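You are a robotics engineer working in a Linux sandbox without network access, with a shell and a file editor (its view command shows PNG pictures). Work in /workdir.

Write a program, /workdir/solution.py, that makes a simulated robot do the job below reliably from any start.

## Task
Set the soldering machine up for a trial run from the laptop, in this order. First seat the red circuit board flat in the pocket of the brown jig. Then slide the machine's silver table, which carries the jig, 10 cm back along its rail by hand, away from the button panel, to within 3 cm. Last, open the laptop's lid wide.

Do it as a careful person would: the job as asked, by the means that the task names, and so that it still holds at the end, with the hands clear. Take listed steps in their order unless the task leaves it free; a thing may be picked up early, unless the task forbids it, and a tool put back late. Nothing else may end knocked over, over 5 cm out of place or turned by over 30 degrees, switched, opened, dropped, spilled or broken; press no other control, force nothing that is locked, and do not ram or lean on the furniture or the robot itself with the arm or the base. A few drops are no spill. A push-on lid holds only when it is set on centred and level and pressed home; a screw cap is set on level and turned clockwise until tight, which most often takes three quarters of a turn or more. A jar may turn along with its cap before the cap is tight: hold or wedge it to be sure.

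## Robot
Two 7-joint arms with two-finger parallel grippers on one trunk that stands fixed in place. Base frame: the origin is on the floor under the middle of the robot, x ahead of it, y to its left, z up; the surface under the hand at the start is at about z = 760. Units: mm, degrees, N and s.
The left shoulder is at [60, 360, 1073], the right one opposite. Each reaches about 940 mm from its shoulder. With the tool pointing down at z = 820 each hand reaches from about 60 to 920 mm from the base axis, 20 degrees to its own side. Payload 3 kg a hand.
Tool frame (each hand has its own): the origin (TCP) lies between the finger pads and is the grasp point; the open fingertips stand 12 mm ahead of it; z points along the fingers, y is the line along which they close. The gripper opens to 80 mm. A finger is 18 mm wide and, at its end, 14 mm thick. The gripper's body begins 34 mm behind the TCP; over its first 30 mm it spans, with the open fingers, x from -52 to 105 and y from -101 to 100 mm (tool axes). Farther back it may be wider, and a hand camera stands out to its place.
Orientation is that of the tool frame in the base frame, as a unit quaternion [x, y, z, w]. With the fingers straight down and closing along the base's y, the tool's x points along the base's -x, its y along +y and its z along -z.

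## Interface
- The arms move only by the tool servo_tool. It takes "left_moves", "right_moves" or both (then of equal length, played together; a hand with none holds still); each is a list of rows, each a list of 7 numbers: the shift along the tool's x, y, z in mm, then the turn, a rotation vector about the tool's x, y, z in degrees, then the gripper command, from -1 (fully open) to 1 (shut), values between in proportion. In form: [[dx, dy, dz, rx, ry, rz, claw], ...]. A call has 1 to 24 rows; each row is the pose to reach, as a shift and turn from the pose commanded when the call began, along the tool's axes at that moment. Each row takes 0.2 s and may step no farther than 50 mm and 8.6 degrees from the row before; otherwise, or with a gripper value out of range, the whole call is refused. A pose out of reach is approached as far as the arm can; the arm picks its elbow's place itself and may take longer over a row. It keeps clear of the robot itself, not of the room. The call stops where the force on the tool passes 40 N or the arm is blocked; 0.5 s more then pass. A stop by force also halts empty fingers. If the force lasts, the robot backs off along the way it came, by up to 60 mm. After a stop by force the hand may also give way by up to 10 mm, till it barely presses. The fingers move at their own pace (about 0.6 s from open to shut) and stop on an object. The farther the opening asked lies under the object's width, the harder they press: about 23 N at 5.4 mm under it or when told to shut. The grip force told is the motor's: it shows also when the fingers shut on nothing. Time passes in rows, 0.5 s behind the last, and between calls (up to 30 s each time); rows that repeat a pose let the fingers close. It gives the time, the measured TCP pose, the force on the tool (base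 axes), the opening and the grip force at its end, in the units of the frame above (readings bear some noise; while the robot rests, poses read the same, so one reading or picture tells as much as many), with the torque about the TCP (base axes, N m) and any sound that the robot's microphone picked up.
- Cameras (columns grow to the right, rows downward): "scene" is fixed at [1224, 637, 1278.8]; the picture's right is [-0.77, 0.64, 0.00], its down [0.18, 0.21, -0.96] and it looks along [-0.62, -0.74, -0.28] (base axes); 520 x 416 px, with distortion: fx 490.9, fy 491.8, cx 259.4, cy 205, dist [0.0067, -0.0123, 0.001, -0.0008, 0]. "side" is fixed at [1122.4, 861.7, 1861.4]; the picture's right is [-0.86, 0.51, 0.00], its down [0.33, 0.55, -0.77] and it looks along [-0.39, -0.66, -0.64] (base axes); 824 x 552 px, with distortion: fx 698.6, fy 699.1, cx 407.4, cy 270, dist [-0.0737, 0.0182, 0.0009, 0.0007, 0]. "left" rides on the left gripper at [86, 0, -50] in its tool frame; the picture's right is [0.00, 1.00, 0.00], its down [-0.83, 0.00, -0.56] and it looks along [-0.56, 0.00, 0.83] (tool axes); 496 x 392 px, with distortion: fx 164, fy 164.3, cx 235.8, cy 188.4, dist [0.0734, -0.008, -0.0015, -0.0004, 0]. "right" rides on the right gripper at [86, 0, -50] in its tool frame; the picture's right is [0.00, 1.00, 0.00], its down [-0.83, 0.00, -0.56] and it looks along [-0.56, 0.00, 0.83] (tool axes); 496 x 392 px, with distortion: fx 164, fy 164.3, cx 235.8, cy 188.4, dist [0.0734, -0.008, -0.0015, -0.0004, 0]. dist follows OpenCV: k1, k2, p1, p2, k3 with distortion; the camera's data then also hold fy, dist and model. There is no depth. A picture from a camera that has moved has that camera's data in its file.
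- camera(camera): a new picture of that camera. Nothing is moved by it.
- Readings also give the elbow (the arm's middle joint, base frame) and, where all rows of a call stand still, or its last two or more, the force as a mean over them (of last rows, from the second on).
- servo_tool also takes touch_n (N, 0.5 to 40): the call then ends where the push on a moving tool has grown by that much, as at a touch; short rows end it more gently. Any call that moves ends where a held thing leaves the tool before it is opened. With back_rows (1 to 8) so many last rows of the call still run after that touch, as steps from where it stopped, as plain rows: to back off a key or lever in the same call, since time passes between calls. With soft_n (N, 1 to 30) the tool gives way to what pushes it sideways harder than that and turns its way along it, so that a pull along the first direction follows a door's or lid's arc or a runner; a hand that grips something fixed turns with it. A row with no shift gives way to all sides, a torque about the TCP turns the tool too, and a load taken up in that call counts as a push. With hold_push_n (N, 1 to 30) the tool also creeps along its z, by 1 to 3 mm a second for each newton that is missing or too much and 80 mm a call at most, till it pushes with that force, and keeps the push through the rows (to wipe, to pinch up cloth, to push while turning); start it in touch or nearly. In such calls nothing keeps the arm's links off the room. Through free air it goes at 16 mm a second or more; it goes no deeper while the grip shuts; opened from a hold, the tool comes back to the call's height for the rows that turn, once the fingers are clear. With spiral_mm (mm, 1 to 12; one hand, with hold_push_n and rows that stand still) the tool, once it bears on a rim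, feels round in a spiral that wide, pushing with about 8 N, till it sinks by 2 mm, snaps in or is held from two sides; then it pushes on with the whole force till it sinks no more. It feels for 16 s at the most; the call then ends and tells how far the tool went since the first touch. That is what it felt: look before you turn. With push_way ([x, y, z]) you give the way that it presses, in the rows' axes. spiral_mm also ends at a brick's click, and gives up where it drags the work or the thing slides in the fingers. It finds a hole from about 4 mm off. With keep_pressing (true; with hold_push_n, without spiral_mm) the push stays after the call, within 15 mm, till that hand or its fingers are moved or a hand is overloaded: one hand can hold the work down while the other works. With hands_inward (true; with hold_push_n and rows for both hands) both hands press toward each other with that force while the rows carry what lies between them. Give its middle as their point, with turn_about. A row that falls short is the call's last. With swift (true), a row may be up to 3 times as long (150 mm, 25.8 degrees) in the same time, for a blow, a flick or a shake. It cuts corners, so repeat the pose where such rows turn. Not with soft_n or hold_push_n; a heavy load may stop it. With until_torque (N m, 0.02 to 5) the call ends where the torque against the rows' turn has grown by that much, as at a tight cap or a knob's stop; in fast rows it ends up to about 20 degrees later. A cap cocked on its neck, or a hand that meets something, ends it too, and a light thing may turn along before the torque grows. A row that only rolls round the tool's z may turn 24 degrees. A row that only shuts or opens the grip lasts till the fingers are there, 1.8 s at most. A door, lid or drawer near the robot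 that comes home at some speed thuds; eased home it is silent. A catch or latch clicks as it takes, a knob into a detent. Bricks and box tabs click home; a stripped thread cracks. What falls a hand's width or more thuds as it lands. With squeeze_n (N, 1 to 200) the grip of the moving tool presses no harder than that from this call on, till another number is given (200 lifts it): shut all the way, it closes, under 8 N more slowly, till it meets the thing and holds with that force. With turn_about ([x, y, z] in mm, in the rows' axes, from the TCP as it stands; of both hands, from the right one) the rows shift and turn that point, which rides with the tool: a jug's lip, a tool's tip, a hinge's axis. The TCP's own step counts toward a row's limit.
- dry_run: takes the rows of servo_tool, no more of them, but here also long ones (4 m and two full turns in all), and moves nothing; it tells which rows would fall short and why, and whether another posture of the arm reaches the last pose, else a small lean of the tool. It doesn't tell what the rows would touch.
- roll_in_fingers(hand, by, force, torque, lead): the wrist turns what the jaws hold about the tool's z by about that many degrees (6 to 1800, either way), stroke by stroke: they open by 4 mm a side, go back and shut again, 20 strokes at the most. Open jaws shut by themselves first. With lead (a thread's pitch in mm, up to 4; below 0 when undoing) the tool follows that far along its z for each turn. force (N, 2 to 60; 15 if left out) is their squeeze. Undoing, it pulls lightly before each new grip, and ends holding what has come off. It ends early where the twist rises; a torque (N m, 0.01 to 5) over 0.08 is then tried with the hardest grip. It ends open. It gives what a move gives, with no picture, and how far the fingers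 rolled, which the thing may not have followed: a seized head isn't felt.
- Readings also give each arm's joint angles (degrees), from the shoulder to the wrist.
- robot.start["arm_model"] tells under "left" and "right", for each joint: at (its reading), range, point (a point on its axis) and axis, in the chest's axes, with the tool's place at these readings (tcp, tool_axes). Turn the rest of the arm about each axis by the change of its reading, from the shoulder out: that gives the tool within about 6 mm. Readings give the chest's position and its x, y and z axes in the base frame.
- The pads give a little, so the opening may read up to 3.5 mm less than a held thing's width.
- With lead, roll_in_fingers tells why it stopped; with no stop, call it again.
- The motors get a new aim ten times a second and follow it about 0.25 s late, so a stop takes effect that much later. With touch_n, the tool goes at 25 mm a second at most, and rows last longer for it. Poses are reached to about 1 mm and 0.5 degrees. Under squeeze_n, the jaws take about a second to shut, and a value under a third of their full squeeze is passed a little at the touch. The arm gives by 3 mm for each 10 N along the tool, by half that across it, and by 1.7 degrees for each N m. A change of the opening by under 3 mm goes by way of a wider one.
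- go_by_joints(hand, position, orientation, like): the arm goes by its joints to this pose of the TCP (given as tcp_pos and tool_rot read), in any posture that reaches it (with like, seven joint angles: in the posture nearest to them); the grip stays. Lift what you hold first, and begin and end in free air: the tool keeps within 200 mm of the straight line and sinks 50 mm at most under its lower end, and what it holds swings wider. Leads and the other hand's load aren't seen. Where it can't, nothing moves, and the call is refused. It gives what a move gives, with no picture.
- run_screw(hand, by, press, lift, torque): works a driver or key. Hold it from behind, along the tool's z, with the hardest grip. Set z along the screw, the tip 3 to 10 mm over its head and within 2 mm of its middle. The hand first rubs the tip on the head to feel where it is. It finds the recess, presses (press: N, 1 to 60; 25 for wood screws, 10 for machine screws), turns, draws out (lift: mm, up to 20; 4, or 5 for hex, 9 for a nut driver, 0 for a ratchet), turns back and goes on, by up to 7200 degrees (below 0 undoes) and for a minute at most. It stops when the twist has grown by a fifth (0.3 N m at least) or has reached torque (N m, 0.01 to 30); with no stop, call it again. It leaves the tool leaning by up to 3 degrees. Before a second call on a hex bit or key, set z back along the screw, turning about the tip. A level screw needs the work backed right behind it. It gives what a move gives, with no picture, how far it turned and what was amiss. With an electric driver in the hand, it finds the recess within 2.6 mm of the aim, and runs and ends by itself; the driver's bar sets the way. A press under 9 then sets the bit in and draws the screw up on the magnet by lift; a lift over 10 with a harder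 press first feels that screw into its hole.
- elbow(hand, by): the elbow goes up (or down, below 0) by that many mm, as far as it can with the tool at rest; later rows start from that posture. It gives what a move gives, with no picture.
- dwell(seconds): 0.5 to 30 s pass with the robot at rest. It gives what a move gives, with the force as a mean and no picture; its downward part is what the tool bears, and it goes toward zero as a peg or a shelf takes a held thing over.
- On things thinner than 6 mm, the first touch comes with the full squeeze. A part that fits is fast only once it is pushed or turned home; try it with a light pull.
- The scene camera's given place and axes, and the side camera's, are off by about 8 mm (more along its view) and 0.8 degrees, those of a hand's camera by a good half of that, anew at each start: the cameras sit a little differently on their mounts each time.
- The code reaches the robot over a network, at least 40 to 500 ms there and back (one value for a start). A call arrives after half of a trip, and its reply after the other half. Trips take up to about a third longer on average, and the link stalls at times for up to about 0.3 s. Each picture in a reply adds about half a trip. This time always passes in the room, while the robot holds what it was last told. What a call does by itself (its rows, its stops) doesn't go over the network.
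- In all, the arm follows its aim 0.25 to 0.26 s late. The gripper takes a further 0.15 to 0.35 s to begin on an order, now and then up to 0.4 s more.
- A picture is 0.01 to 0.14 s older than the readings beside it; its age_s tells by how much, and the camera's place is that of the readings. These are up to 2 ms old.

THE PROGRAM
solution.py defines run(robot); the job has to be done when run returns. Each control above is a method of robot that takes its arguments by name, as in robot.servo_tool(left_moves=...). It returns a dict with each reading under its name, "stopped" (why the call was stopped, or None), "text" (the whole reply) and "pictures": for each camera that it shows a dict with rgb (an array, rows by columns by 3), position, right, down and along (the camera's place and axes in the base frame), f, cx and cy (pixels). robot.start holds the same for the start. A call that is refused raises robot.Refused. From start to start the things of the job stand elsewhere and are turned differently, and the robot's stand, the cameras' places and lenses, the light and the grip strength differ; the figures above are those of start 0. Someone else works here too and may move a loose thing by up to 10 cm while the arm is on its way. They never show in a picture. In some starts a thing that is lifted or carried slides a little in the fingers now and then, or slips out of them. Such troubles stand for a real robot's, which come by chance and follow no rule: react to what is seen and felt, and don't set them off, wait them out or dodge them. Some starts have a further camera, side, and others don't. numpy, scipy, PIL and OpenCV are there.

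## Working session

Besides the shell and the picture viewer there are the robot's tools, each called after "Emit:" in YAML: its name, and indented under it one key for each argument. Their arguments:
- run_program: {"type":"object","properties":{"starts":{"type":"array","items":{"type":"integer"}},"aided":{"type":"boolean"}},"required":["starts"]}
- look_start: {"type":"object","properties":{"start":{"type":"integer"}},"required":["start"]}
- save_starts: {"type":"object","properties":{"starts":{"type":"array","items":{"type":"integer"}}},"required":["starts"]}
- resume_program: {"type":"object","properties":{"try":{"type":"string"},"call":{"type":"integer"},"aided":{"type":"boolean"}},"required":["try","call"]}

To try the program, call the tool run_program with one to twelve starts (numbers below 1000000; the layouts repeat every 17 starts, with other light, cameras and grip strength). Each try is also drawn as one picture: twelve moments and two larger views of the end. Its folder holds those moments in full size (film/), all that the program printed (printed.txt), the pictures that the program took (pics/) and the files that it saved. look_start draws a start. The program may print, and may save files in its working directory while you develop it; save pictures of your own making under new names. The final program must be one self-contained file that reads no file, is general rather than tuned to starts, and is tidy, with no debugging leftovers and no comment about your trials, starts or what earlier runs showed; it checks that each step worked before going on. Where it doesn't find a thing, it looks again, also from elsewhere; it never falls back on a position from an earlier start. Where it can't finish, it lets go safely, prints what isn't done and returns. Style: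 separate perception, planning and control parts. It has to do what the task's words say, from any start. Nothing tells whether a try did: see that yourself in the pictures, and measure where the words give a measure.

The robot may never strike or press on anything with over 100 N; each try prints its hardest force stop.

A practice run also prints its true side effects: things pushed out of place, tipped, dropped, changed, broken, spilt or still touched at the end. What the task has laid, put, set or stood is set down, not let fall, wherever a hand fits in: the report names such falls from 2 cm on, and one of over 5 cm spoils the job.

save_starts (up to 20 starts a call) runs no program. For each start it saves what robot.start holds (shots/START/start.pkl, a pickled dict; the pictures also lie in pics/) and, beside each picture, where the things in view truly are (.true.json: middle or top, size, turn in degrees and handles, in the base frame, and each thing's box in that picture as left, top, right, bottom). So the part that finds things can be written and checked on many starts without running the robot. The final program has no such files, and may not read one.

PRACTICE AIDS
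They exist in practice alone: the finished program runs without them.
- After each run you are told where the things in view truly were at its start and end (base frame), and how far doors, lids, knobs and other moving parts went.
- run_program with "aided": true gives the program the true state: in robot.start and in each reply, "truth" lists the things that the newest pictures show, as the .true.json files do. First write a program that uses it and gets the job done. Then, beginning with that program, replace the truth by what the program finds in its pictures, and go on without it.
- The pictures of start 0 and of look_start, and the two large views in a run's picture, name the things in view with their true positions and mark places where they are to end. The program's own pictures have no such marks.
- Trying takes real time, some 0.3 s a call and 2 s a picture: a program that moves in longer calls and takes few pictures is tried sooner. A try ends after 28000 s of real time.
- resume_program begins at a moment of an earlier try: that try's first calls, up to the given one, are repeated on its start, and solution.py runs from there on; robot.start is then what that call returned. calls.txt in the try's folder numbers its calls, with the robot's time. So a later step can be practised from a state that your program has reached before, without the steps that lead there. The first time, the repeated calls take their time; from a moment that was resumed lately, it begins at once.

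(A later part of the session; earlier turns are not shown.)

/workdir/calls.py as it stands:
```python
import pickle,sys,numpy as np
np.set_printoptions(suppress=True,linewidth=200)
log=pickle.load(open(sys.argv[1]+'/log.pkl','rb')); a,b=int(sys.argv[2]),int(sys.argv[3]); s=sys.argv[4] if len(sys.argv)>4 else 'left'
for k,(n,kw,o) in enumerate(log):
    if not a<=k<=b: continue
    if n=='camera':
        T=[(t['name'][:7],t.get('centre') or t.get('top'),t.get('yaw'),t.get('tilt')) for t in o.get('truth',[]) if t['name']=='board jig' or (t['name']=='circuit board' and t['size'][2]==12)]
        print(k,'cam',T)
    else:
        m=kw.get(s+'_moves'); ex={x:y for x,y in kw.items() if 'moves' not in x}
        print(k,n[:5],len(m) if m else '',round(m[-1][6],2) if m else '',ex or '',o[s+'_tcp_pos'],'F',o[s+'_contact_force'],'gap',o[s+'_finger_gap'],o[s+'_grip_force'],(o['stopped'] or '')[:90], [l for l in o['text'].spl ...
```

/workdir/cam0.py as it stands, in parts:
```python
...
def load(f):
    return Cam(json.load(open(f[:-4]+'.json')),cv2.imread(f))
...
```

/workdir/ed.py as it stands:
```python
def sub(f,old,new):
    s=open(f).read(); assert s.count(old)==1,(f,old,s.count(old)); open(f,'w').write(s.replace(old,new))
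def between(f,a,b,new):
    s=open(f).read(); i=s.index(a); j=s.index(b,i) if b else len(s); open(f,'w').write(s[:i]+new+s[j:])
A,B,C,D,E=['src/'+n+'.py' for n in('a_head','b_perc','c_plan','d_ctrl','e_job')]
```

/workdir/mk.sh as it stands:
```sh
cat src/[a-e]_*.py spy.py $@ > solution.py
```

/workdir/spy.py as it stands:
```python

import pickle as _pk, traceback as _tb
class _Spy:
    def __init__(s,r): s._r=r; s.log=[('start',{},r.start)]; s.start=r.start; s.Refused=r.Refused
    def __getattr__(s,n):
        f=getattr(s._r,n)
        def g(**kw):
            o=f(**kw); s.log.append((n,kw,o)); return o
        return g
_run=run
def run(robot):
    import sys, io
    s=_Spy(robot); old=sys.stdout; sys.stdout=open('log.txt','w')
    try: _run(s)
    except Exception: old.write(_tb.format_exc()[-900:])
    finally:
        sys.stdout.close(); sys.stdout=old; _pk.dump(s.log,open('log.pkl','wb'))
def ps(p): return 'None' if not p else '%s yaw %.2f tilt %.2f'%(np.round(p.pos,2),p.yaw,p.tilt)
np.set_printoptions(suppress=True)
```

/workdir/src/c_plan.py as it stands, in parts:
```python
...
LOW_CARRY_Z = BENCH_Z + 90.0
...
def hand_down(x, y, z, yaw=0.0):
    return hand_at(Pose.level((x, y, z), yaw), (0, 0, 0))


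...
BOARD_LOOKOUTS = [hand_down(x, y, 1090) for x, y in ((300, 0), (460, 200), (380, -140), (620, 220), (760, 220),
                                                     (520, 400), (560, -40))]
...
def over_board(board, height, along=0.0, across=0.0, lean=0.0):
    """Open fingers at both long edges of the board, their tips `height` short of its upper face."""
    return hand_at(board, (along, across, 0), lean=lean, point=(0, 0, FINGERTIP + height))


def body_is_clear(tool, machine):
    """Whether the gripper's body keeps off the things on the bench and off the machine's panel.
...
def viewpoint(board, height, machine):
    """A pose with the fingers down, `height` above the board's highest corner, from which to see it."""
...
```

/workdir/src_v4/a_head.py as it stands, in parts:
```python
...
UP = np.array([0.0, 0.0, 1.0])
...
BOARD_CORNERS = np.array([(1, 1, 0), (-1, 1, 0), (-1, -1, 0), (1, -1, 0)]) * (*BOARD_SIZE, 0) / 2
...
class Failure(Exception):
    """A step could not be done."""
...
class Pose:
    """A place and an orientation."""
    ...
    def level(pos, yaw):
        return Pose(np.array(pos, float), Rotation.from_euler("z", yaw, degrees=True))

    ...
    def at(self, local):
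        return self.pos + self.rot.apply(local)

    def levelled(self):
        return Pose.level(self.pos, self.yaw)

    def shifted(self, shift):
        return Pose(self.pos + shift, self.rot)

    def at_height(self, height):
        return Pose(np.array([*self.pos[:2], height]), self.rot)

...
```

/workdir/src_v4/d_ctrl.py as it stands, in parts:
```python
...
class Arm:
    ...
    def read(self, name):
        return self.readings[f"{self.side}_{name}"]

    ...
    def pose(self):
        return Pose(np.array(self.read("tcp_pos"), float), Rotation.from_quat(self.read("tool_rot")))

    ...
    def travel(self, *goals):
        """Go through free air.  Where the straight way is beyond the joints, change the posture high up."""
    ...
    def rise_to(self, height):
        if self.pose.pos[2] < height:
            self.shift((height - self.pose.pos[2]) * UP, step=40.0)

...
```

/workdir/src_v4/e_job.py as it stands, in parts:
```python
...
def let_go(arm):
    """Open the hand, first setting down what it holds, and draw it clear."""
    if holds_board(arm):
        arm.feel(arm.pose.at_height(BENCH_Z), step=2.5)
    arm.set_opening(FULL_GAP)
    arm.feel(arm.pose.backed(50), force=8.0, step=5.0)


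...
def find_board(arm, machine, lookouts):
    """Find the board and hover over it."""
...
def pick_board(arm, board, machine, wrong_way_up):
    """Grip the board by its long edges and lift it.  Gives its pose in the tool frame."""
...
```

```bash
cd /workdir; cat > d27.py <<'E'
import glob,sys,re,ast,numpy as np
for d in sorted(glob.glob(f'runs/{sys.argv[1]}_start*')):
    L=open(d+'/log.txt').read().split('\n'); prev=None; print(d[5:],[l for l in L if l][-1][-70:])
    for l in L:
        if l.startswith('DBG STATE') or l.startswith('DBG DROP'):
            T={t[0]:t[1:] for t in ast.literal_eval(l[l.index('[('):])}
            if l.startswith('DBG DROP'):
                pen='' if T.get('pen')==prev.get('pen') else f"PEN {prev.get('pen')}->{T.get('pen')}"
                b=T.get('board'); print('   ',l[9:l.index('[(')],b and (b[0],round(b[2])),pen)
            prev=T
        if l.startswith('DBG free'): print('       free')
E
python3 d27.py 043
```

```text
043_start100 de the table back, open the laptop, draw the hands clear (stress end).
    -70 [573.0, 200.0, 948.0]  ([576.0, 204.0, 766.0], 0) 
    -70 [642.0, 223.0, 1013.0]  ([615.0, 211.0, 766.0], 0) 
    -70 [574.0, 200.0, 850.0]  ([600.0, 207.0, 766.0], 0) 
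    0 [574.0, 270.0, 882.0]  ([583.0, 261.0, 766.0], 0) 
    0 [575.0, 270.0, 883.0]  ([576.0, 269.0, 766.0], 0) 
    -70 [609.0, 212.0, 1012.0]  ([593.0, 204.0, 766.0], 0) 
043_start101 de the table back, open the laptop, draw the hands clear (stress end).
    -70 [607.0, 161.0, 1013.0]  ([642.0, 157.0, 765.0], 178) 
       free
       free
    0 [574.0, 220.0, 1013.0]  ([550.0, 213.0, 773.0], 13) 
    0 [609.0, 220.0, 1013.0]  ([580.0, 220.0, 773.0], 12) 
    -70 [574.0, 150.0, 850.0]  ([569.0, 181.0, 774.0], 15) 
    0 [574.0, 220.0, 916.0]  ([580.0, 209.0, 773.0], 13) 
    -70 [644.0, 174.0, 1013.0]  ([610.0, 167.0, 772.0], 12) 
043_start102 , open the laptop, draw the hands clear (the red board was not found).
    -70 [609.0, 211.0, 1011.0]  ([586.0, 203.0, 779.0], 8) 
    0 [574.0, 270.0, 850.0]  ([574.0, 266.0, 774.0], 15) 
    0 [609.0, 271.0, 1014.0]  ([598.0, 248.0, 774.0], 16) 
    -70 [577.0, 198.0, 946.0]  ([580.0, 195.0, 779.0], 2) 
    -70 [608.0, 211.0, 1016.0]  ([577.0, 200.0, 780.0], 0) 
    -70 [677.0, 235.0, 1013.0]  ([618.0, 229.0, 772.0], 170) 
043_start103 de the table back, open the laptop, draw the hands clear (stress end).
    0 [676.0, 169.0, 1012.0]  ([641.0, 59.0, 765.0], 178) 
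       free
       free
       free
       free
       free
    -70 [610.0, 111.0, 1014.0]  ([596.0, 96.0, 766.0], 0) 
    -70 [574.0, 100.0, 980.0]  ([574.0, 100.0, 768.0], 3) 
    0 [575.0, 170.0, 1013.0]  ([572.0, 172.0, 768.0], 3) 
    0 [575.0, 169.0, 947.0]  ([572.0, 168.0, 768.0], 3) 
    -70 [575.0, 100.0, 947.0]  ([573.0, 104.0, 768.0], 3) 
043_start104 de the table back, open the laptop, draw the hands clear (stress end).
    -70 [607.0, 111.0, 1011.0]  ([645.0, 100.0, 765.0], 178) 
    0 [573.0, 170.0, 1012.0]  ([579.0, 157.0, 773.0], 13) 
    0 [608.0, 170.0, 1014.0]  ([576.0, 168.0, 772.0], 12) 
    -70 [575.0, 100.0, 850.0]  ([574.0, 125.0, 774.0], 15) 
    0 [575.0, 170.0, 916.0]  ([579.0, 167.0, 773.0], 13) 
    -70 [643.0, 123.0, 1013.0]  ([614.0, 122.0, 774.0], 15) 
043_start105 de the table back, open the laptop, draw the hands clear (stress end).
    0 [574.0, 320.0, 850.0]  ([556.0, 287.0, 776.0], 12) 
    -70 [574.0, 249.0, 980.0]  ([485.0, 253.0, 777.0], 173) 
    0 [574.0, 320.0, 882.0]  ([575.0, 327.0, 780.0], 0) 
    -70 [575.0, 250.0, 948.0]  ([502.0, 238.0, 774.0], 173) 
    -70 [574.0, 250.0, 850.0]  ([559.0, 239.0, 774.0], 9) 
    -70 [573.0, 250.0, 1012.0]  ([545.0, 265.0, 775.0], 10) 
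043_start106 de the table back, open the laptop, draw the hands clear (stress end).
    0 [575.0, 319.0, 979.0]  ([610.0, 245.0, 774.0], 13) 
    0 [574.0, 320.0, 1012.0]  ([575.0, 324.0, 766.0], 0) 
    -70 [606.0, 250.0, 915.0]  ([644.0, 244.0, 765.0], 178) 
    -70 [575.0, 249.0, 883.0]  ([566.0, 272.0, 774.0], 15) 
    -70 [574.0, 250.0, 916.0]  ([573.0, 258.0, 774.0], 15) 
    0 [575.0, 320.0, 948.0]  ([576.0, 318.0, 766.0], 0) 
043_start107 de the table back, open the laptop, draw the hands clear (stress end).
    0 [575.0, 169.0, 883.0]  ([576.0, 181.0, 766.0], 0) 
    0 [609.0, 170.0, 1012.0]  ([574.0, 167.0, 766.0], 0) 
    -70 [607.0, 100.0, 947.0]  ([574.0, 94.0, 779.0], 2) 
    -70 [575.0, 100.0, 882.0]  ([576.0, 107.0, 774.0], 15) 
    -70 [678.0, 135.0, 1014.0]  ([642.0, 147.0, 766.0], 0) 
       free
       free
    0 [540.0, 170.0, 947.0]  ([575.0, 171.0, 766.0], 0) 
043_start108 are from after the stop); the commanded pose is now the measured one).
    -70 [573.0, 150.0, 850.0]  ([553.0, 106.0, 769.0], 0) 
    -70 [676.0, 185.0, 1012.0]  ([653.0, 174.0, 766.0], 0) 
    -70 [689.0, 197.0, 1012.0]  ([675.0, 203.0, 798.0], 62) 
       free
       free
043_start109 de the table back, open the laptop, draw the hands clear (stress end).
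    0 [575.0, 170.0, 883.0]  ([585.0, 175.0, 766.0], 0) 
    -70 [677.0, 135.0, 1013.0]  ([628.0, 126.0, 765.0], 178) 
    0 [676.0, 170.0, 1013.0]  ([640.0, 56.0, 765.0], 178) 
       free
       free
       free
       free
       free
       free
    0 [572.0, 170.0, 915.0]  ([578.0, 172.0, 766.0], 0) 
    -70 [572.0, 100.0, 1013.0]  ([575.0, 97.0, 766.0], 0) 
    -70 [572.0, 100.0, 948.0]  ([578.0, 101.0, 766.0], 0) 
043_start110 de the table back, open the laptop, draw the hands clear (stress end).
    -70 [574.0, 150.0, 850.0]  ([565.0, 144.0, 768.0], 4) 
    0 [574.0, 220.0, 914.0]  ([567.0, 232.0, 768.0], 4) 
    0 [608.0, 220.0, 1012.0]  ([572.0, 189.0, 772.0], 12) 
    0 [574.0, 220.0, 947.0]  ([571.0, 221.0, 768.0], 3) 
    0 [574.0, 220.0, 850.0]  ([570.0, 222.0, 768.0], 3) 
    -70 [642.0, 173.0, 1012.0]  ([644.0, 172.0, 766.0], 0) 
043_start111 de the table back, open the laptop, draw the hands clear (stress end).
    0 [574.0, 320.0, 980.0]  ([410.0, 147.0, 769.0], 0) 
    -70 [574.0, 250.0, 850.0]  ([523.0, 219.0, 767.0], 3) 
    0 [643.0, 320.0, 1012.0]  ([615.0, 316.0, 766.0], 0) 
    -70 [574.0, 250.0, 883.0]  ([578.0, 254.0, 766.0], 0) 
    0 [677.0, 320.0, 1012.0]  ([647.0, 297.0, 766.0], 0) 
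    0 [554.0, 320.0, 882.0]  ([574.0, 321.0, 766.0], 0) 
```

```bash
cd /workdir; tail -42 runs/043_start102/log.txt | cut -c1-170 | grep -v "  fit\|  search" ; python3 calls.py runs/043_start102 215 250 | cut -c1-200 | grep -v cam
```

```text
DBG spot [804.02 249.04 953.45] yaw 100.48 tilt 1.01
DBG   parts 0.0
DBG close 110.0 None
DBG spot [728.99 230.99 952.91] yaw 10.63 tilt 2.55
DBG   parts 0.055
DBG close 110.0 None
DBG spot None
DBG spot None
DBG   parts 0.25
DBG spot [771.79 269.44 953.1 ] yaw 100.18 tilt 3.18
DBG   parts 0.1575
DBG   parts 0.0
DBG   parts 0.0
DBG close 110.0 None
DBG   parts 0.0725
DBG spot None
DBG spot [757.27 279.91 953.7 ] yaw 8.65 tilt 3.46
DBG   parts 0.0
DBG close 110.0 None
DBG   parts 0.01
DBG   parts 0.0
DBG spot [769.59 209.88 951.75] yaw 98.26 tilt 2.17
DBG   parts 0.005
DBG close 110.0 None
Not done: seat the board, slide the table back, open the laptop, draw the hands clear (the red board was not found).
215 servo 12 -1.0 {'touch_n': 8.0} [820.0, 268.3, 1109.0] F [0.6, -0.3, 0.3] gap 79.8 0.0  
216 servo 4 -1.0  [790.6, 268.3, 1020.6] F [0.6, 0.1, -1.0] gap 79.8 0.1  
218 servo 2 -1.0  [790.2, 269.1, 1031.5] F [-0.8, 0.1, -0.7] gap 79.8 0.1  
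219 servo 2 -1.0  [820.1, 268.5, 1059.4] F [-0.5, -0.1, -0.4] gap 79.8 0.0  
221 servo 3 -1.0  [819.2, 268.1, 1105.0] F [0.8, 0.1, 0.1] gap 79.8 0.1  
222 servo 11 -1.0  [803.1, 250.9, 1103.7] F [-0.1, 0.0, -0.3] gap 79.8 0.0  
223 servo 2 -1.0  [804.4, 249.3, 1082.5] F [-0.4, -1.2, -0.5] gap 79.8 0.0  
225 servo 14 -1.0  [299.8, 1.0, 1089.9] F [-0.4, -0.3, -0.1] gap 79.8 0.1  
227 servo 2 -1.0  [300.1, 1.2, 1113.3] F [0.0, -0.1, 0.4] gap 79.8 0.0  
228 servo 12 -1.0  [730.1, 229.1, 1114.1] F [0.2, 0.2, -0.2] gap 79.8 0.0  
229 servo 2 -1.0  [727.0, 231.0, 1082.9] F [0.3, -1.1, -0.3] gap 79.8 0.0  
231 servo 7 -1.0  [459.5, 199.9, 1090.2] F [0.1, -0.3, 0.0] gap 79.8 0.0  
233 servo 9 -1.0  [381.9, -142.0, 1090.6] F [0.3, -0.8, -0.4] gap 79.8 0.1  
235 servo 11 -1.0  [621.1, 220.1, 1093.1] F [0.3, 0.5, -0.5] gap 79.8 0.0  
237 servo 2 -1.0  [619.7, 220.2, 1112.5] F [-0.1, 0.3, -0.3] gap 79.8 0.1  
238 servo 11 -1.0  [773.2, 271.6, 1112.3] F [0.4, 0.1, -0.5] gap 79.8 0.0  
239 servo 2 -1.0  [771.1, 269.0, 1084.3] F [-0.6, -0.4, -0.9] gap 79.8 0.2  
241 servo 11 -1.0  [759.5, 219.8, 1088.6] F [0.0, -0.2, -0.4] gap 79.8 0.0  
243 servo 8 -1.0  [521.2, 401.8, 1087.3] F [-0.2, 0.2, -0.9] gap 79.8 0.1  
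245 servo 2 -1.0  [521.5, 401.4, 1114.6] F [0.9, 0.5, 0.3] gap 79.8 0.1  
246 servo 7 -1.0  [757.8, 279.3, 1115.4] F [-0.7, 0.5, -0.3] gap 79.8 0.1  
247 servo 2 -1.0  [757.2, 280.4, 1081.7] F [1.1, -0.4, 0.4] gap 79.8 0.0  
249 servo 10 -1.0  [559.1, -38.9, 1091.1] F [-0.2, -0.6, -0.2] gap 79.8 0.0  
```

```bash
cd /workdir; tail -30 runs/043_start108/log.txt | cut -c1-170 | grep -v "  fit\|  search" ; python3 calls.py runs/043_start108 105 143 | cut -c1-200
```

```text
DBG close 110.0 [669.6 204.1 802.4] yaw -8.88 tilt 61.58
DBG close 22.0 [669.9  204.04 800.88] yaw -8.85 tilt 61.78
DBG   parts 0.0
DBG free [669.9  204.04 800.88] yaw -8.85 tilt 61.78 [629.9  203.98 812.88] yaw -179.91 tilt 0.00 [605.23 208.05 812.88] yaw -179.91 tilt 0.00
DBG lost 80.2 [604.1 207.5 788.1]
DBG   parts 0.0
DBG   parts 0.0125
DBG spot [668.1  204.7  795.49] yaw 168.86 tilt 67.16
DBG close 110.0 [669.43 204.48 802.15] yaw -9.36 tilt 61.81
DBG close 22.0 [670.11 204.1  800.66] yaw -8.62 tilt 61.48
DBG   parts 0.0
DBG free [670.11 204.1  800.66] yaw -8.62 tilt 61.48 [630.11 204.04 812.66] yaw -179.91 tilt 0.00 [605.44 208.08 812.66] yaw -179.91 tilt 0.00
DBG lost 80.1 [605.3 207.8 786.1]
DBG   parts 0.0
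DBG   parts 0.01
DBG   parts 0.0
DBG   parts 0.0
DBG spot None
DBG spot None
DBG   parts 0.0
DBG spot [691.21 205.16 788.78] yaw 65.43 tilt 49.48
Not done: seat the board, slide the table back, open the laptop, draw the hands clear (the left arm was stopped: stopped in row 5 (left hand): the force on the tool passe
105 servo 2 -0.2  [628.8, 204.0, 830.3] F [-1.0, -1.7, -0.7] gap 48.0 0.1  
106 servo 9 -0.2 {'touch_n': 2.5} [631.3, 202.9, 807.4] F [0.5, -0.1, -0.3] gap 48.0 0.1  
107 servo 24 -0.2 {'hold_push_n': 6.0, 'push_way': [0.006007843796061304, 0.007993792161403807, 0.9999500012999665]} [606.3, 208.3, 772.3] F [3.1, 0.9, 8.5] gap 48.0 0.0  
108 servo 2 -0.2  [604.3, 207.4, 788.2] F [1.0, -0.8, -0.2] gap 48.0 0.0  
109 servo 1 -1.0  [604.1, 207.5, 788.1] F [0.9, 0.5, 0.1] gap 80.2 0.1  
110 servo 1 -1.0  [604.1, 207.5, 788.2] F [1.1, 0.1, -1.0] gap 80.2 0.0  
111 servo 12 -1.0 {'touch_n': 8.0} [605.1, 207.1, 838.3] F [0.7, -0.4, 0.5] gap 80.2 0.0  
112 servo 6 -1.0  [606.5, 207.3, 1031.1] F [-0.1, -0.1, 0.7] gap 80.2 0.1  
113 servo 2 -1.0  [604.6, 205.0, 1060.1] F [0.0, 0.4, 0.0] gap 80.2 0.1  
114 cam [('circuit', [675.0, 203.0, 798.0], -99.0, 62), ('board j', [780.0, 220.0, 956.0], -90.0, 0), ('circuit', [535.0, 243.0, 769.0], -91.0, 0)]
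115 servo 3 -1.0  [667.3, 206.4, 1057.8] F [0.3, 0.5, 0.1] gap 80.2 0.0  
116 servo 4 -1.0  [670.8, 205.0, 960.6] F [0.7, 0.3, -0.1] gap 80.2 0.1  
117 cam [('circuit', [675.0, 203.0, 798.0], -99.0, 62), ('board j', [780.0, 220.0, 956.0], -90.0, 0), ('circuit', [535.0, 243.0, 769.0], -91.0, 0)]
118 servo 3 -1.0  [627.3, 206.3, 959.1] F [-0.3, -0.3, 0.5] gap 80.2 0.0  
119 servo 3 -1.0  [625.9, 203.2, 872.0] F [-0.1, -0.2, 0.5] gap 80.2 0.0  
120 cam [('circuit', [675.0, 203.0, 798.0], -99.0, 62), ('circuit', [535.0, 243.0, 769.0], -91.0, 0), ('board j', [780.0, 220.0, 956.0], -90.0, 0), ('circuit', [540.0, 519.0, 769.0], -90.0, 0)]
121 cam [('circuit', [675.0, 203.0, 798.0], -99.0, 62), ('circuit', [535.0, 243.0, 769.0], -91.0, 0), ('board j', [780.0, 220.0, 956.0], -90.0, 0), ('circuit', [540.0, 519.0, 769.0], -90.0, 0)]
122 servo 3 -1.0  [631.2, 204.1, 853.7] F [-0.2, 0.4, 0.6] gap 80.2 0.1  
123 servo 1 -0.2  [631.2, 204.1, 853.9] F [-1.0, -0.7, 0.3] gap 48.0 0.1  
124 servo 2 -0.2  [630.1, 203.4, 832.9] F [0.4, -0.3, 0.2] gap 48.0 0.1  
125 servo 10 -0.2 {'touch_n': 2.5} [632.4, 205.1, 808.6] F [0.2, -0.5, -0.2] gap 48.0 0.0  
126 servo 24 -0.2 {'hold_push_n': 6.0, 'push_way': [0.0020059779342427243, -0.001993978066241272, 0.9999960000439999]} [608.1, 207.3, 772.2] F [4.6, -0.4, 5.8] gap 48.0 0.1  
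127 servo 2 -0.2  [605.2, 207.9, 786.0] F [-0.5, -0.5, 0.7] gap 48.0 0.0  
128 servo 1 -1.0  [605.3, 207.8, 786.1] F [0.4, -0.2, -0.4] gap 80.1 0.0  
129 servo 1 -1.0  [605.3, 207.8, 786.1] F [-1.1, -0.4, -0.3] gap 80.1 0.1  
130 servo 12 -1.0 {'touch_n': 8.0} [606.4, 208.2, 836.4] F [-0.3, 0.4, -0.4] gap 80.1 0.1  
131 servo 6 -1.0  [608.7, 208.7, 1031.2] F [0.4, -0.7, -1.2] gap 80.1 0.1  
132 servo 2 -1.0  [606.3, 207.8, 1060.8] F [-0.5, 1.6, -0.9] gap 80.1 0.0  
133 cam [('circuit', [675.0, 203.0, 798.0], -99.0, 62), ('board j', [780.0, 220.0, 956.0], -90.0, 0), ('circuit', [535.0, 243.0, 769.0], -91.0, 0)]
134 servo 10 -1.0  [297.4, -1.7, 1094.2] F [0.2, 0.6, -0.2] gap 80.1 0.1  
135 cam [('circuit', [675.0, 203.0, 798.0], -99.0, 62)]
136 servo 7 -1.0  [463.9, 202.8, 1088.9] F [-0.4, 0.7, 0.4] gap 80.1 0.1  
137 cam [('circuit', [675.0, 203.0, 798.0], -99.0, 62), ('circuit', [535.0, 243.0, 769.0], -91.0, 0), ('board j', [780.0, 220.0, 956.0], -90.0, 0)]
138 servo 10 -1.0  [688.8, 205.2, 1087.2] F [0.5, -0.5, -1.0] gap 80.1 0.0  
139 servo 5 -1.0  [698.0, 200.2, 982.3] F [-0.2, 0.0, 3.7] gap 80.1 0.0 stopped in row 5 (left hand): the force on the tool passed its limit at 43 N (the readings 
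140 servo 1 -1.0  [698.1, 200.1, 982.5] F [-1.5, 0.9, 4.2] gap 80.0 0.1  
141 servo 12 -1.0 {'touch_n': 8.0} [696.9, 201.7, 1031.6] F [-0.4, 0.3, 0.5] gap 80.1 0.1  
142 servo    [696.9, 201.7, 1031.4] F [-0.4, 0.4, -0.6] gap 80.1 0.0  
143 servo   {'touch_n': 8.0} [696.9, 201.6, 1031.4] F [-0.1, 0.1, -0.7] gap 80.1 0.0  
```

```bash
cd /workdir; grep -n "DROP" runs/043_start102/log.txt | tail -1; awk '/DROP/{n++} n>=6' runs/043_start102/log.txt | cut -c1-150 | grep -v "  fit\|  search\|  parts" | head -34; python3 calls.py runs/043_start102 186 215 | cut -c1-170
```

```text
99:DBG DROP -70 [677.0, 235.0, 1013.0] [('board', [618.0, 229.0, 772.0], 90.0, 170), ('pen', [550.0, 370.0, 765.0], -8.0, 0), ('blue', [535.0, 122.0, 766.0], -90.0, 0)]
DBG DROP -70 [677.0, 235.0, 1013.0] [('board', [618.0, 229.0, 772.0], 90.0, 170), ('pen', [550.0, 370.0, 765.0], -8.0, 0), ('blue', [535.0, 122.0, 766
DBG lost 80.1 [ 745.9  257.5 1017.2]
DBG   jigfit 0.3 [780.07 273.2  971.1 ] yaw -0.02 tilt 0.00
DBG   mjig 0.0
DBG seat None
DBG spot [616.24 229.43 774.57] yaw 0.17 tilt 3.09
DBG close 110.0 [616.52 229.24 771.51] yaw 0.32 tilt 10.06
DBG close 22.0 [616.72 229.02 770.09] yaw -0.20 tilt 9.48
DBG down [0. 0. 0.] [616.72 229.02 770.09] yaw -0.20 tilt 9.48 7.2 [0.01, -0.02, 0.01] [-0.8, 0.0, 0.7] [617.6 229.2 774.8]
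DBG held [-0.52 -0.09  4.67] yaw -179.84 tilt 0.14
DBG held None
DBG hand 1.205430208494988 70.4 70.6 None
DBG spot None
DBG spot [254.13 -25.45 774.47] yaw -20.50 tilt 0.56
DBG close 110.0 [253.16 -25.44 772.65] yaw -20.71 tilt 0.28
DBG close 22.0 [253.37 -25.77 771.67] yaw -20.69 tilt 0.31
DBG down [0. 0. 0.] [253.74 -25.67 771.76] yaw -20.70 tilt 0.27 6.7 [-0.01, 0.02, -0.01] [0.0, -0.2, 0.2] [253.1 -25.1 777.1]
DBG held [-1.25  0.1   5.64] yaw -179.85 tilt 0.18
DBG held [-1.27  0.28  5.55] yaw -179.85 tilt 0.33
DBG   jigfit 0.0 [780.07 270.05 971.17] yaw 0.14 tilt 0.00
DBG lost 20.8 [ 822.4  269.  1082.4]
DBG   jigfit 0.29 [780.07 271.83 971.13] yaw 0.05 tilt 0.00
DBG   mjig 0.0
DBG seat None
DBG spot [804.02 249.04 953.45] yaw 100.48 tilt 1.01
DBG close 110.0 None
DBG spot [728.99 230.99 952.91] yaw 10.63 tilt 2.55
DBG close 110.0 None
DBG spot None
DBG spot None
DBG spot [771.79 269.44 953.1 ] yaw 100.18 tilt 3.18
DBG close 110.0 None
DBG spot None
DBG spot [757.27 279.91 953.7 ] yaw 8.65 tilt 3.46
186 servo 19 -1.0  [479.1, 331.2, 1151.3] F [-0.4, 0.1, 0.9] gap 79.8 0.1  
187 servo    [478.9, 331.0, 1151.4] F [0.0, -0.5, 0.1] gap 79.8 0.1  
188 servo   {'touch_n': 2.5} [478.9, 330.9, 1151.4] F [-0.7, -0.2, 0.2] gap 79.8 0.0 stopped in row 10 (right hand): the force on the tool changed by as much as was asked
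189 servo    [478.9, 330.9, 1151.4] F [0.2, -0.1, -0.7] gap 79.8 0.1  
190 servo   {'touch_n': 8.0} [478.9, 330.9, 1151.4] F [-0.1, 0.9, -0.5] gap 79.8 0.2  
191 servo    [478.9, 330.9, 1151.4] F [0.4, 0.9, 0.0] gap 79.8 0.1  
192 servo    [478.9, 330.5, 1151.6] F [-0.1, 0.2, -0.9] gap 79.8 0.0  
193 servo 4 -1.0  [478.2, 330.7, 1060.6] F [-0.1, -0.2, 0.4] gap 79.8 0.1  
194 cam [('circuit', [255.0, -26.0, 766.0], -111.0, 0), ('circuit', [526.0, 212.0, 769.0], -90.0, 0), ('circuit', [540.0, 490.0, 769.0], -90.0, 0), ('circuit', [540.0, 58
195 servo 10 -1.0  [300.1, 1.6, 1090.1] F [0.4, 0.4, 0.1] gap 79.8 0.1  
196 cam [('circuit', [255.0, -26.0, 766.0], -111.0, 0), ('circuit', [526.0, 212.0, 769.0], -90.0, 0)]
197 servo 4 -1.0  [255.6, -25.2, 1087.6] F [-0.1, -0.5, -0.6] gap 79.8 0.0  
198 servo 6 -1.0  [254.3, -25.7, 898.8] F [-0.8, -0.3, -0.9] gap 79.8 0.0  
199 cam [('circuit', [255.0, -26.0, 766.0], -111.0, 0), ('circuit', [526.0, 212.0, 769.0], -90.0, 0)]
200 servo 4 -1.0  [252.4, -26.5, 806.1] F [-0.4, 1.0, 0.4] gap 79.8 0.0  
201 cam [('circuit', [255.0, -26.0, 766.0], -111.0, 0), ('circuit', [526.0, 212.0, 769.0], -90.0, 0)]
202 cam [('circuit', [255.0, -26.0, 766.0], -111.0, 0), ('circuit', [526.0, 212.0, 769.0], -90.0, 0)]
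203 servo 5 -1.0 {'touch_n': 2.5} [253.9, -25.5, 788.6] F [0.3, -0.1, 0.0] gap 79.8 0.0  
204 servo 2 -1.0 {'touch_n': 2.5} [253.5, -26.5, 788.7] F [-1.6, -0.3, -0.2] gap 79.8 0.1  
205 servo 6 -1.0 {'touch_n': 2.5} [253.1, -25.1, 777.1] F [0.0, -0.2, 0.2] gap 79.8 0.1  
206 cam [('circuit', [255.0, -26.0, 766.0], -111.0, 0), ('circuit', [526.0, 212.0, 769.0], -90.0, 0)]
207 servo 1 1.0  [253.1, -25.1, 777.1] F [0.4, -0.5, 0.7] gap 70.5 43.7  
208 servo 4 1.0  [252.3, -25.2, 805.8] F [0.7, -0.1, 0.0] gap 70.5 44.0  
209 cam [('circuit', [254.0, -26.0, 795.0], -110.0, 0), ('circuit', [526.0, 212.0, 769.0], -90.0, 0)]
210 servo 24 1.0  [779.9, 267.6, 1014.5] F [-0.4, -0.6, 0.8] gap 70.5 43.7  
211 servo 1 1.0  [780.1, 267.9, 1014.7] F [-0.1, 0.5, -0.1] gap 70.5 44.2  
212 cam [('circuit', [782.0, 268.0, 1004.0], -90.0, 0), ('circuit', [526.0, 212.0, 769.0], -90.0, 0), ('board j', [1149.0, 270.0, 956.0], -90.0, 0)]
213 servo 4 1.0  [822.4, 269.0, 1082.4] F [0.4, 0.1, -0.1] gap 20.8 0.1 stopped in row 4 (left hand): the held thing left the tool; the commanded pose is now the  ['heard
214 servo 1 -1.0  [822.3, 268.9, 1082.4] F [-0.1, -0.4, -0.2] gap 79.8 0.0  
215 servo 12 -1.0 {'touch_n': 8.0} [820.0, 268.3, 1109.0] F [0.6, -0.3, 0.3] gap 79.8 0.0  
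```

```bash
cd /workdir; python3 - <<'E'
import pickle,numpy as np
log=pickle.load(open('runs/043_start102/log.pkl','rb'))
last=None
for k,(n,kw,o) in enumerate(log):
    for t in o.get('truth',[]):
        if t['name']=='sliding table' and n=='camera':
            if t['now']!=last: print(k,t['now']); last=t['now']
E
python3 calls.py runs/043_start102 148 170 | cut -c1-190
```

```text
3 -0.0
158 369.1
148 servo 2 -1.0 {'touch_n': 2.5} [575.7, 200.4, 802.2] F [0.5, -0.6, -0.5] gap 79.9 0.2  
149 servo 5 -1.0 {'touch_n': 2.5} [575.1, 200.1, 790.9] F [-0.7, -0.1, 0.8] gap 79.9 0.0  
150 cam [('circuit', [577.0, 200.0, 780.0], 90.0, 0), ('circuit', [541.0, 213.0, 769.0], -90.0, 0), ('board j', [780.0, 270.0, 956.0], -90.0, 0), ('circuit', [540.0, 490.0, 769.0], -90.0, 0)
151 servo 1 1.0  [575.3, 200.5, 791.2] F [0.2, -0.2, -0.6] gap 70.5 43.9  
152 servo 4 1.0  [574.7, 200.8, 820.9] F [0.2, -0.1, -1.0] gap 70.5 44.3  
153 cam [('circuit', [576.0, 201.0, 809.0], 91.0, 0), ('circuit', [541.0, 213.0, 769.0], -90.0, 0), ('board j', [780.0, 270.0, 956.0], -90.0, 0), ('circuit', [540.0, 490.0, 769.0], -90.0, 0)
154 servo 12 -1.0  [744.7, 258.1, 1013.2] F [-0.4, 0.3, 0.6] gap 80.1 0.0  ['heard: thud']
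155 dwell   {'seconds': 1.0} [744.4, 257.8, 1012.9] F [0.2, -0.7, -0.1] gap 80.1 0.1  
156 servo 3 -1.0  [744.1, 258.1, 1061.7] F [-0.4, -0.6, 0.0] gap 80.1 0.1  
157 servo 7 -1.0  [519.8, 249.9, 1121.0] F [0.3, 1.6, 0.8] gap 80.1 0.1  
158 cam [('circuit', [618.0, 229.0, 772.0], 90.0, 170), ('circuit', [526.0, 212.0, 769.0], -90.0, 0)]
159 servo 7 -1.0  [745.9, 257.5, 1017.2] F [0.2, 0.1, 0.8] gap 80.1 0.0  
160 servo 1 -1.0  [745.7, 257.6, 1016.8] F [0.4, 0.4, 0.2] gap 80.1 0.1  
161 servo 12 -1.0 {'touch_n': 8.0} [745.1, 257.3, 1068.2] F [0.5, -0.7, 0.5] gap 80.1 0.0  
162 servo 3 -1.0  [791.3, 271.8, 1019.6] F [-0.2, -0.4, 0.5] gap 80.1 0.1  
163 cam [('circuit', [618.0, 229.0, 772.0], 90.0, 170), ('board j', [1149.0, 270.0, 956.0], -90.0, 0), ('circuit', [526.0, 212.0, 769.0], -90.0, 0)]
164 servo 2 -1.0  [791.0, 270.9, 1030.8] F [0.8, 1.1, 0.8] gap 80.1 0.1  
165 servo 3 -1.0  [745.7, 260.3, 1061.6] F [0.7, 0.3, 0.8] gap 80.1 0.1  
166 cam [('circuit', [618.0, 229.0, 772.0], 90.0, 170), ('circuit', [526.0, 212.0, 769.0], -90.0, 0)]
167 servo 4 -1.0  [613.7, 225.6, 1062.8] F [0.8, 0.7, 0.3] gap 80.1 0.1  
168 servo 5 -1.0  [617.2, 230.6, 897.7] F [0.7, 0.0, 0.4] gap 80.1 0.0  
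169 cam [('circuit', [618.0, 229.0, 772.0], 90.0, 170), ('circuit', [526.0, 212.0, 769.0], -90.0, 0), ('circuit', [540.0, 490.0, 769.0], -90.0, 0)]
170 servo 3 -1.0  [617.1, 230.3, 814.6] F [0.8, 0.7, 0.3] gap 80.1 0.1  
```

```bash
cd /workdir; python3 - <<'E'
from ed import *
between(C,'def viewpoint','def grips','''def viewpoint(board, height, machine):
    """A pose with the fingers down, `height` above the board's highest corner, from which to see it.

    For a board on the bench, the whole hand stays in front of the panel.
    """
    top = Pose.level((*board.pos[:2], board.at(BOARD_CORNERS)[:, 2].max()), board.yaw)
    if top.pos[2] > machine.pos[2] - 45:
        return over_board(top.at_height(max(top.pos[2], machine.pos[2] - 10)), height)
    poses = [over_board(top, height)]
    poses += [over_board(Pose.level(top.pos, machine.yaw), height, -back) for back in range(0, 120, 20)]
    return next((pose for pose in poses if body_is_clear(pose.at_height(LOW_CARRY_Z), machine)), poses[-1])


''')
E
cat > stress10.py <<'E'

# ---- dev only: lay the board the wrong way up, leaning on the tray's rim; no table, no laptop
import random as _rnd
_seat=seat_board
def _tr(arm):
    arm.rise_to(1060); arm.travel(hand_down(480,100,1130))
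    return {('board' if t['name']=='circuit board' and t['size'][2]==12 else t['name']):t for t in arm.robot.camera(camera='left').get('truth',[])}
def _st(T): return [(n[:5],T[n]['centre'],T[n]['yaw'],T[n]['tilt']) for n in('board','blue board tray','pen') if n in T]
def seat_board(arm,helper,machine):
    T=_tr(arm); c=np.array(T['blue board tray']['centre']); R=_rnd.Random(int(arm.eye.gains[0]*1e7)); ov=R.uniform(4,12); kind=R.choice('eec')
    if kind=='e': place=Pose.level((c[0]+R.uniform(-30,10),c[1]-140-36+ov,772),R.uniform(-6,6))
    else:
        a=R.uniform(25,50); place=Pose.level((c[0]-56,c[1]-140,772),-a)*Pose.level((R.uniform(-15,15),-36+ov,0),0)
    for _ in range(4):
        try:
            board=find_board(arm,machine,BOARD_LOOKOUTS)
            held=pick_board(arm,board,machine,False)
            turn_board_over(arm,helper,held,place.shifted(3*UP)); break
        except BoardLost: print('DBG lost0'); let_go(arm)
    print('DBG ---- flipped',kind,_st(_tr(arm)))
    first=board.levelled()
    global turn_board_over
    _t=turn_board_over
    turn_board_over=lambda a,b,h,p:_t(a,b,h,first)
    try: return _seat(arm,helper,machine)
    finally: print('DBG ---- end',_st(_tr(arm)))
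def slide_table(arm,machine,jig): raise Failure('stress end')
E
sh mk.sh stress10.py
```

```text
(no output)
```

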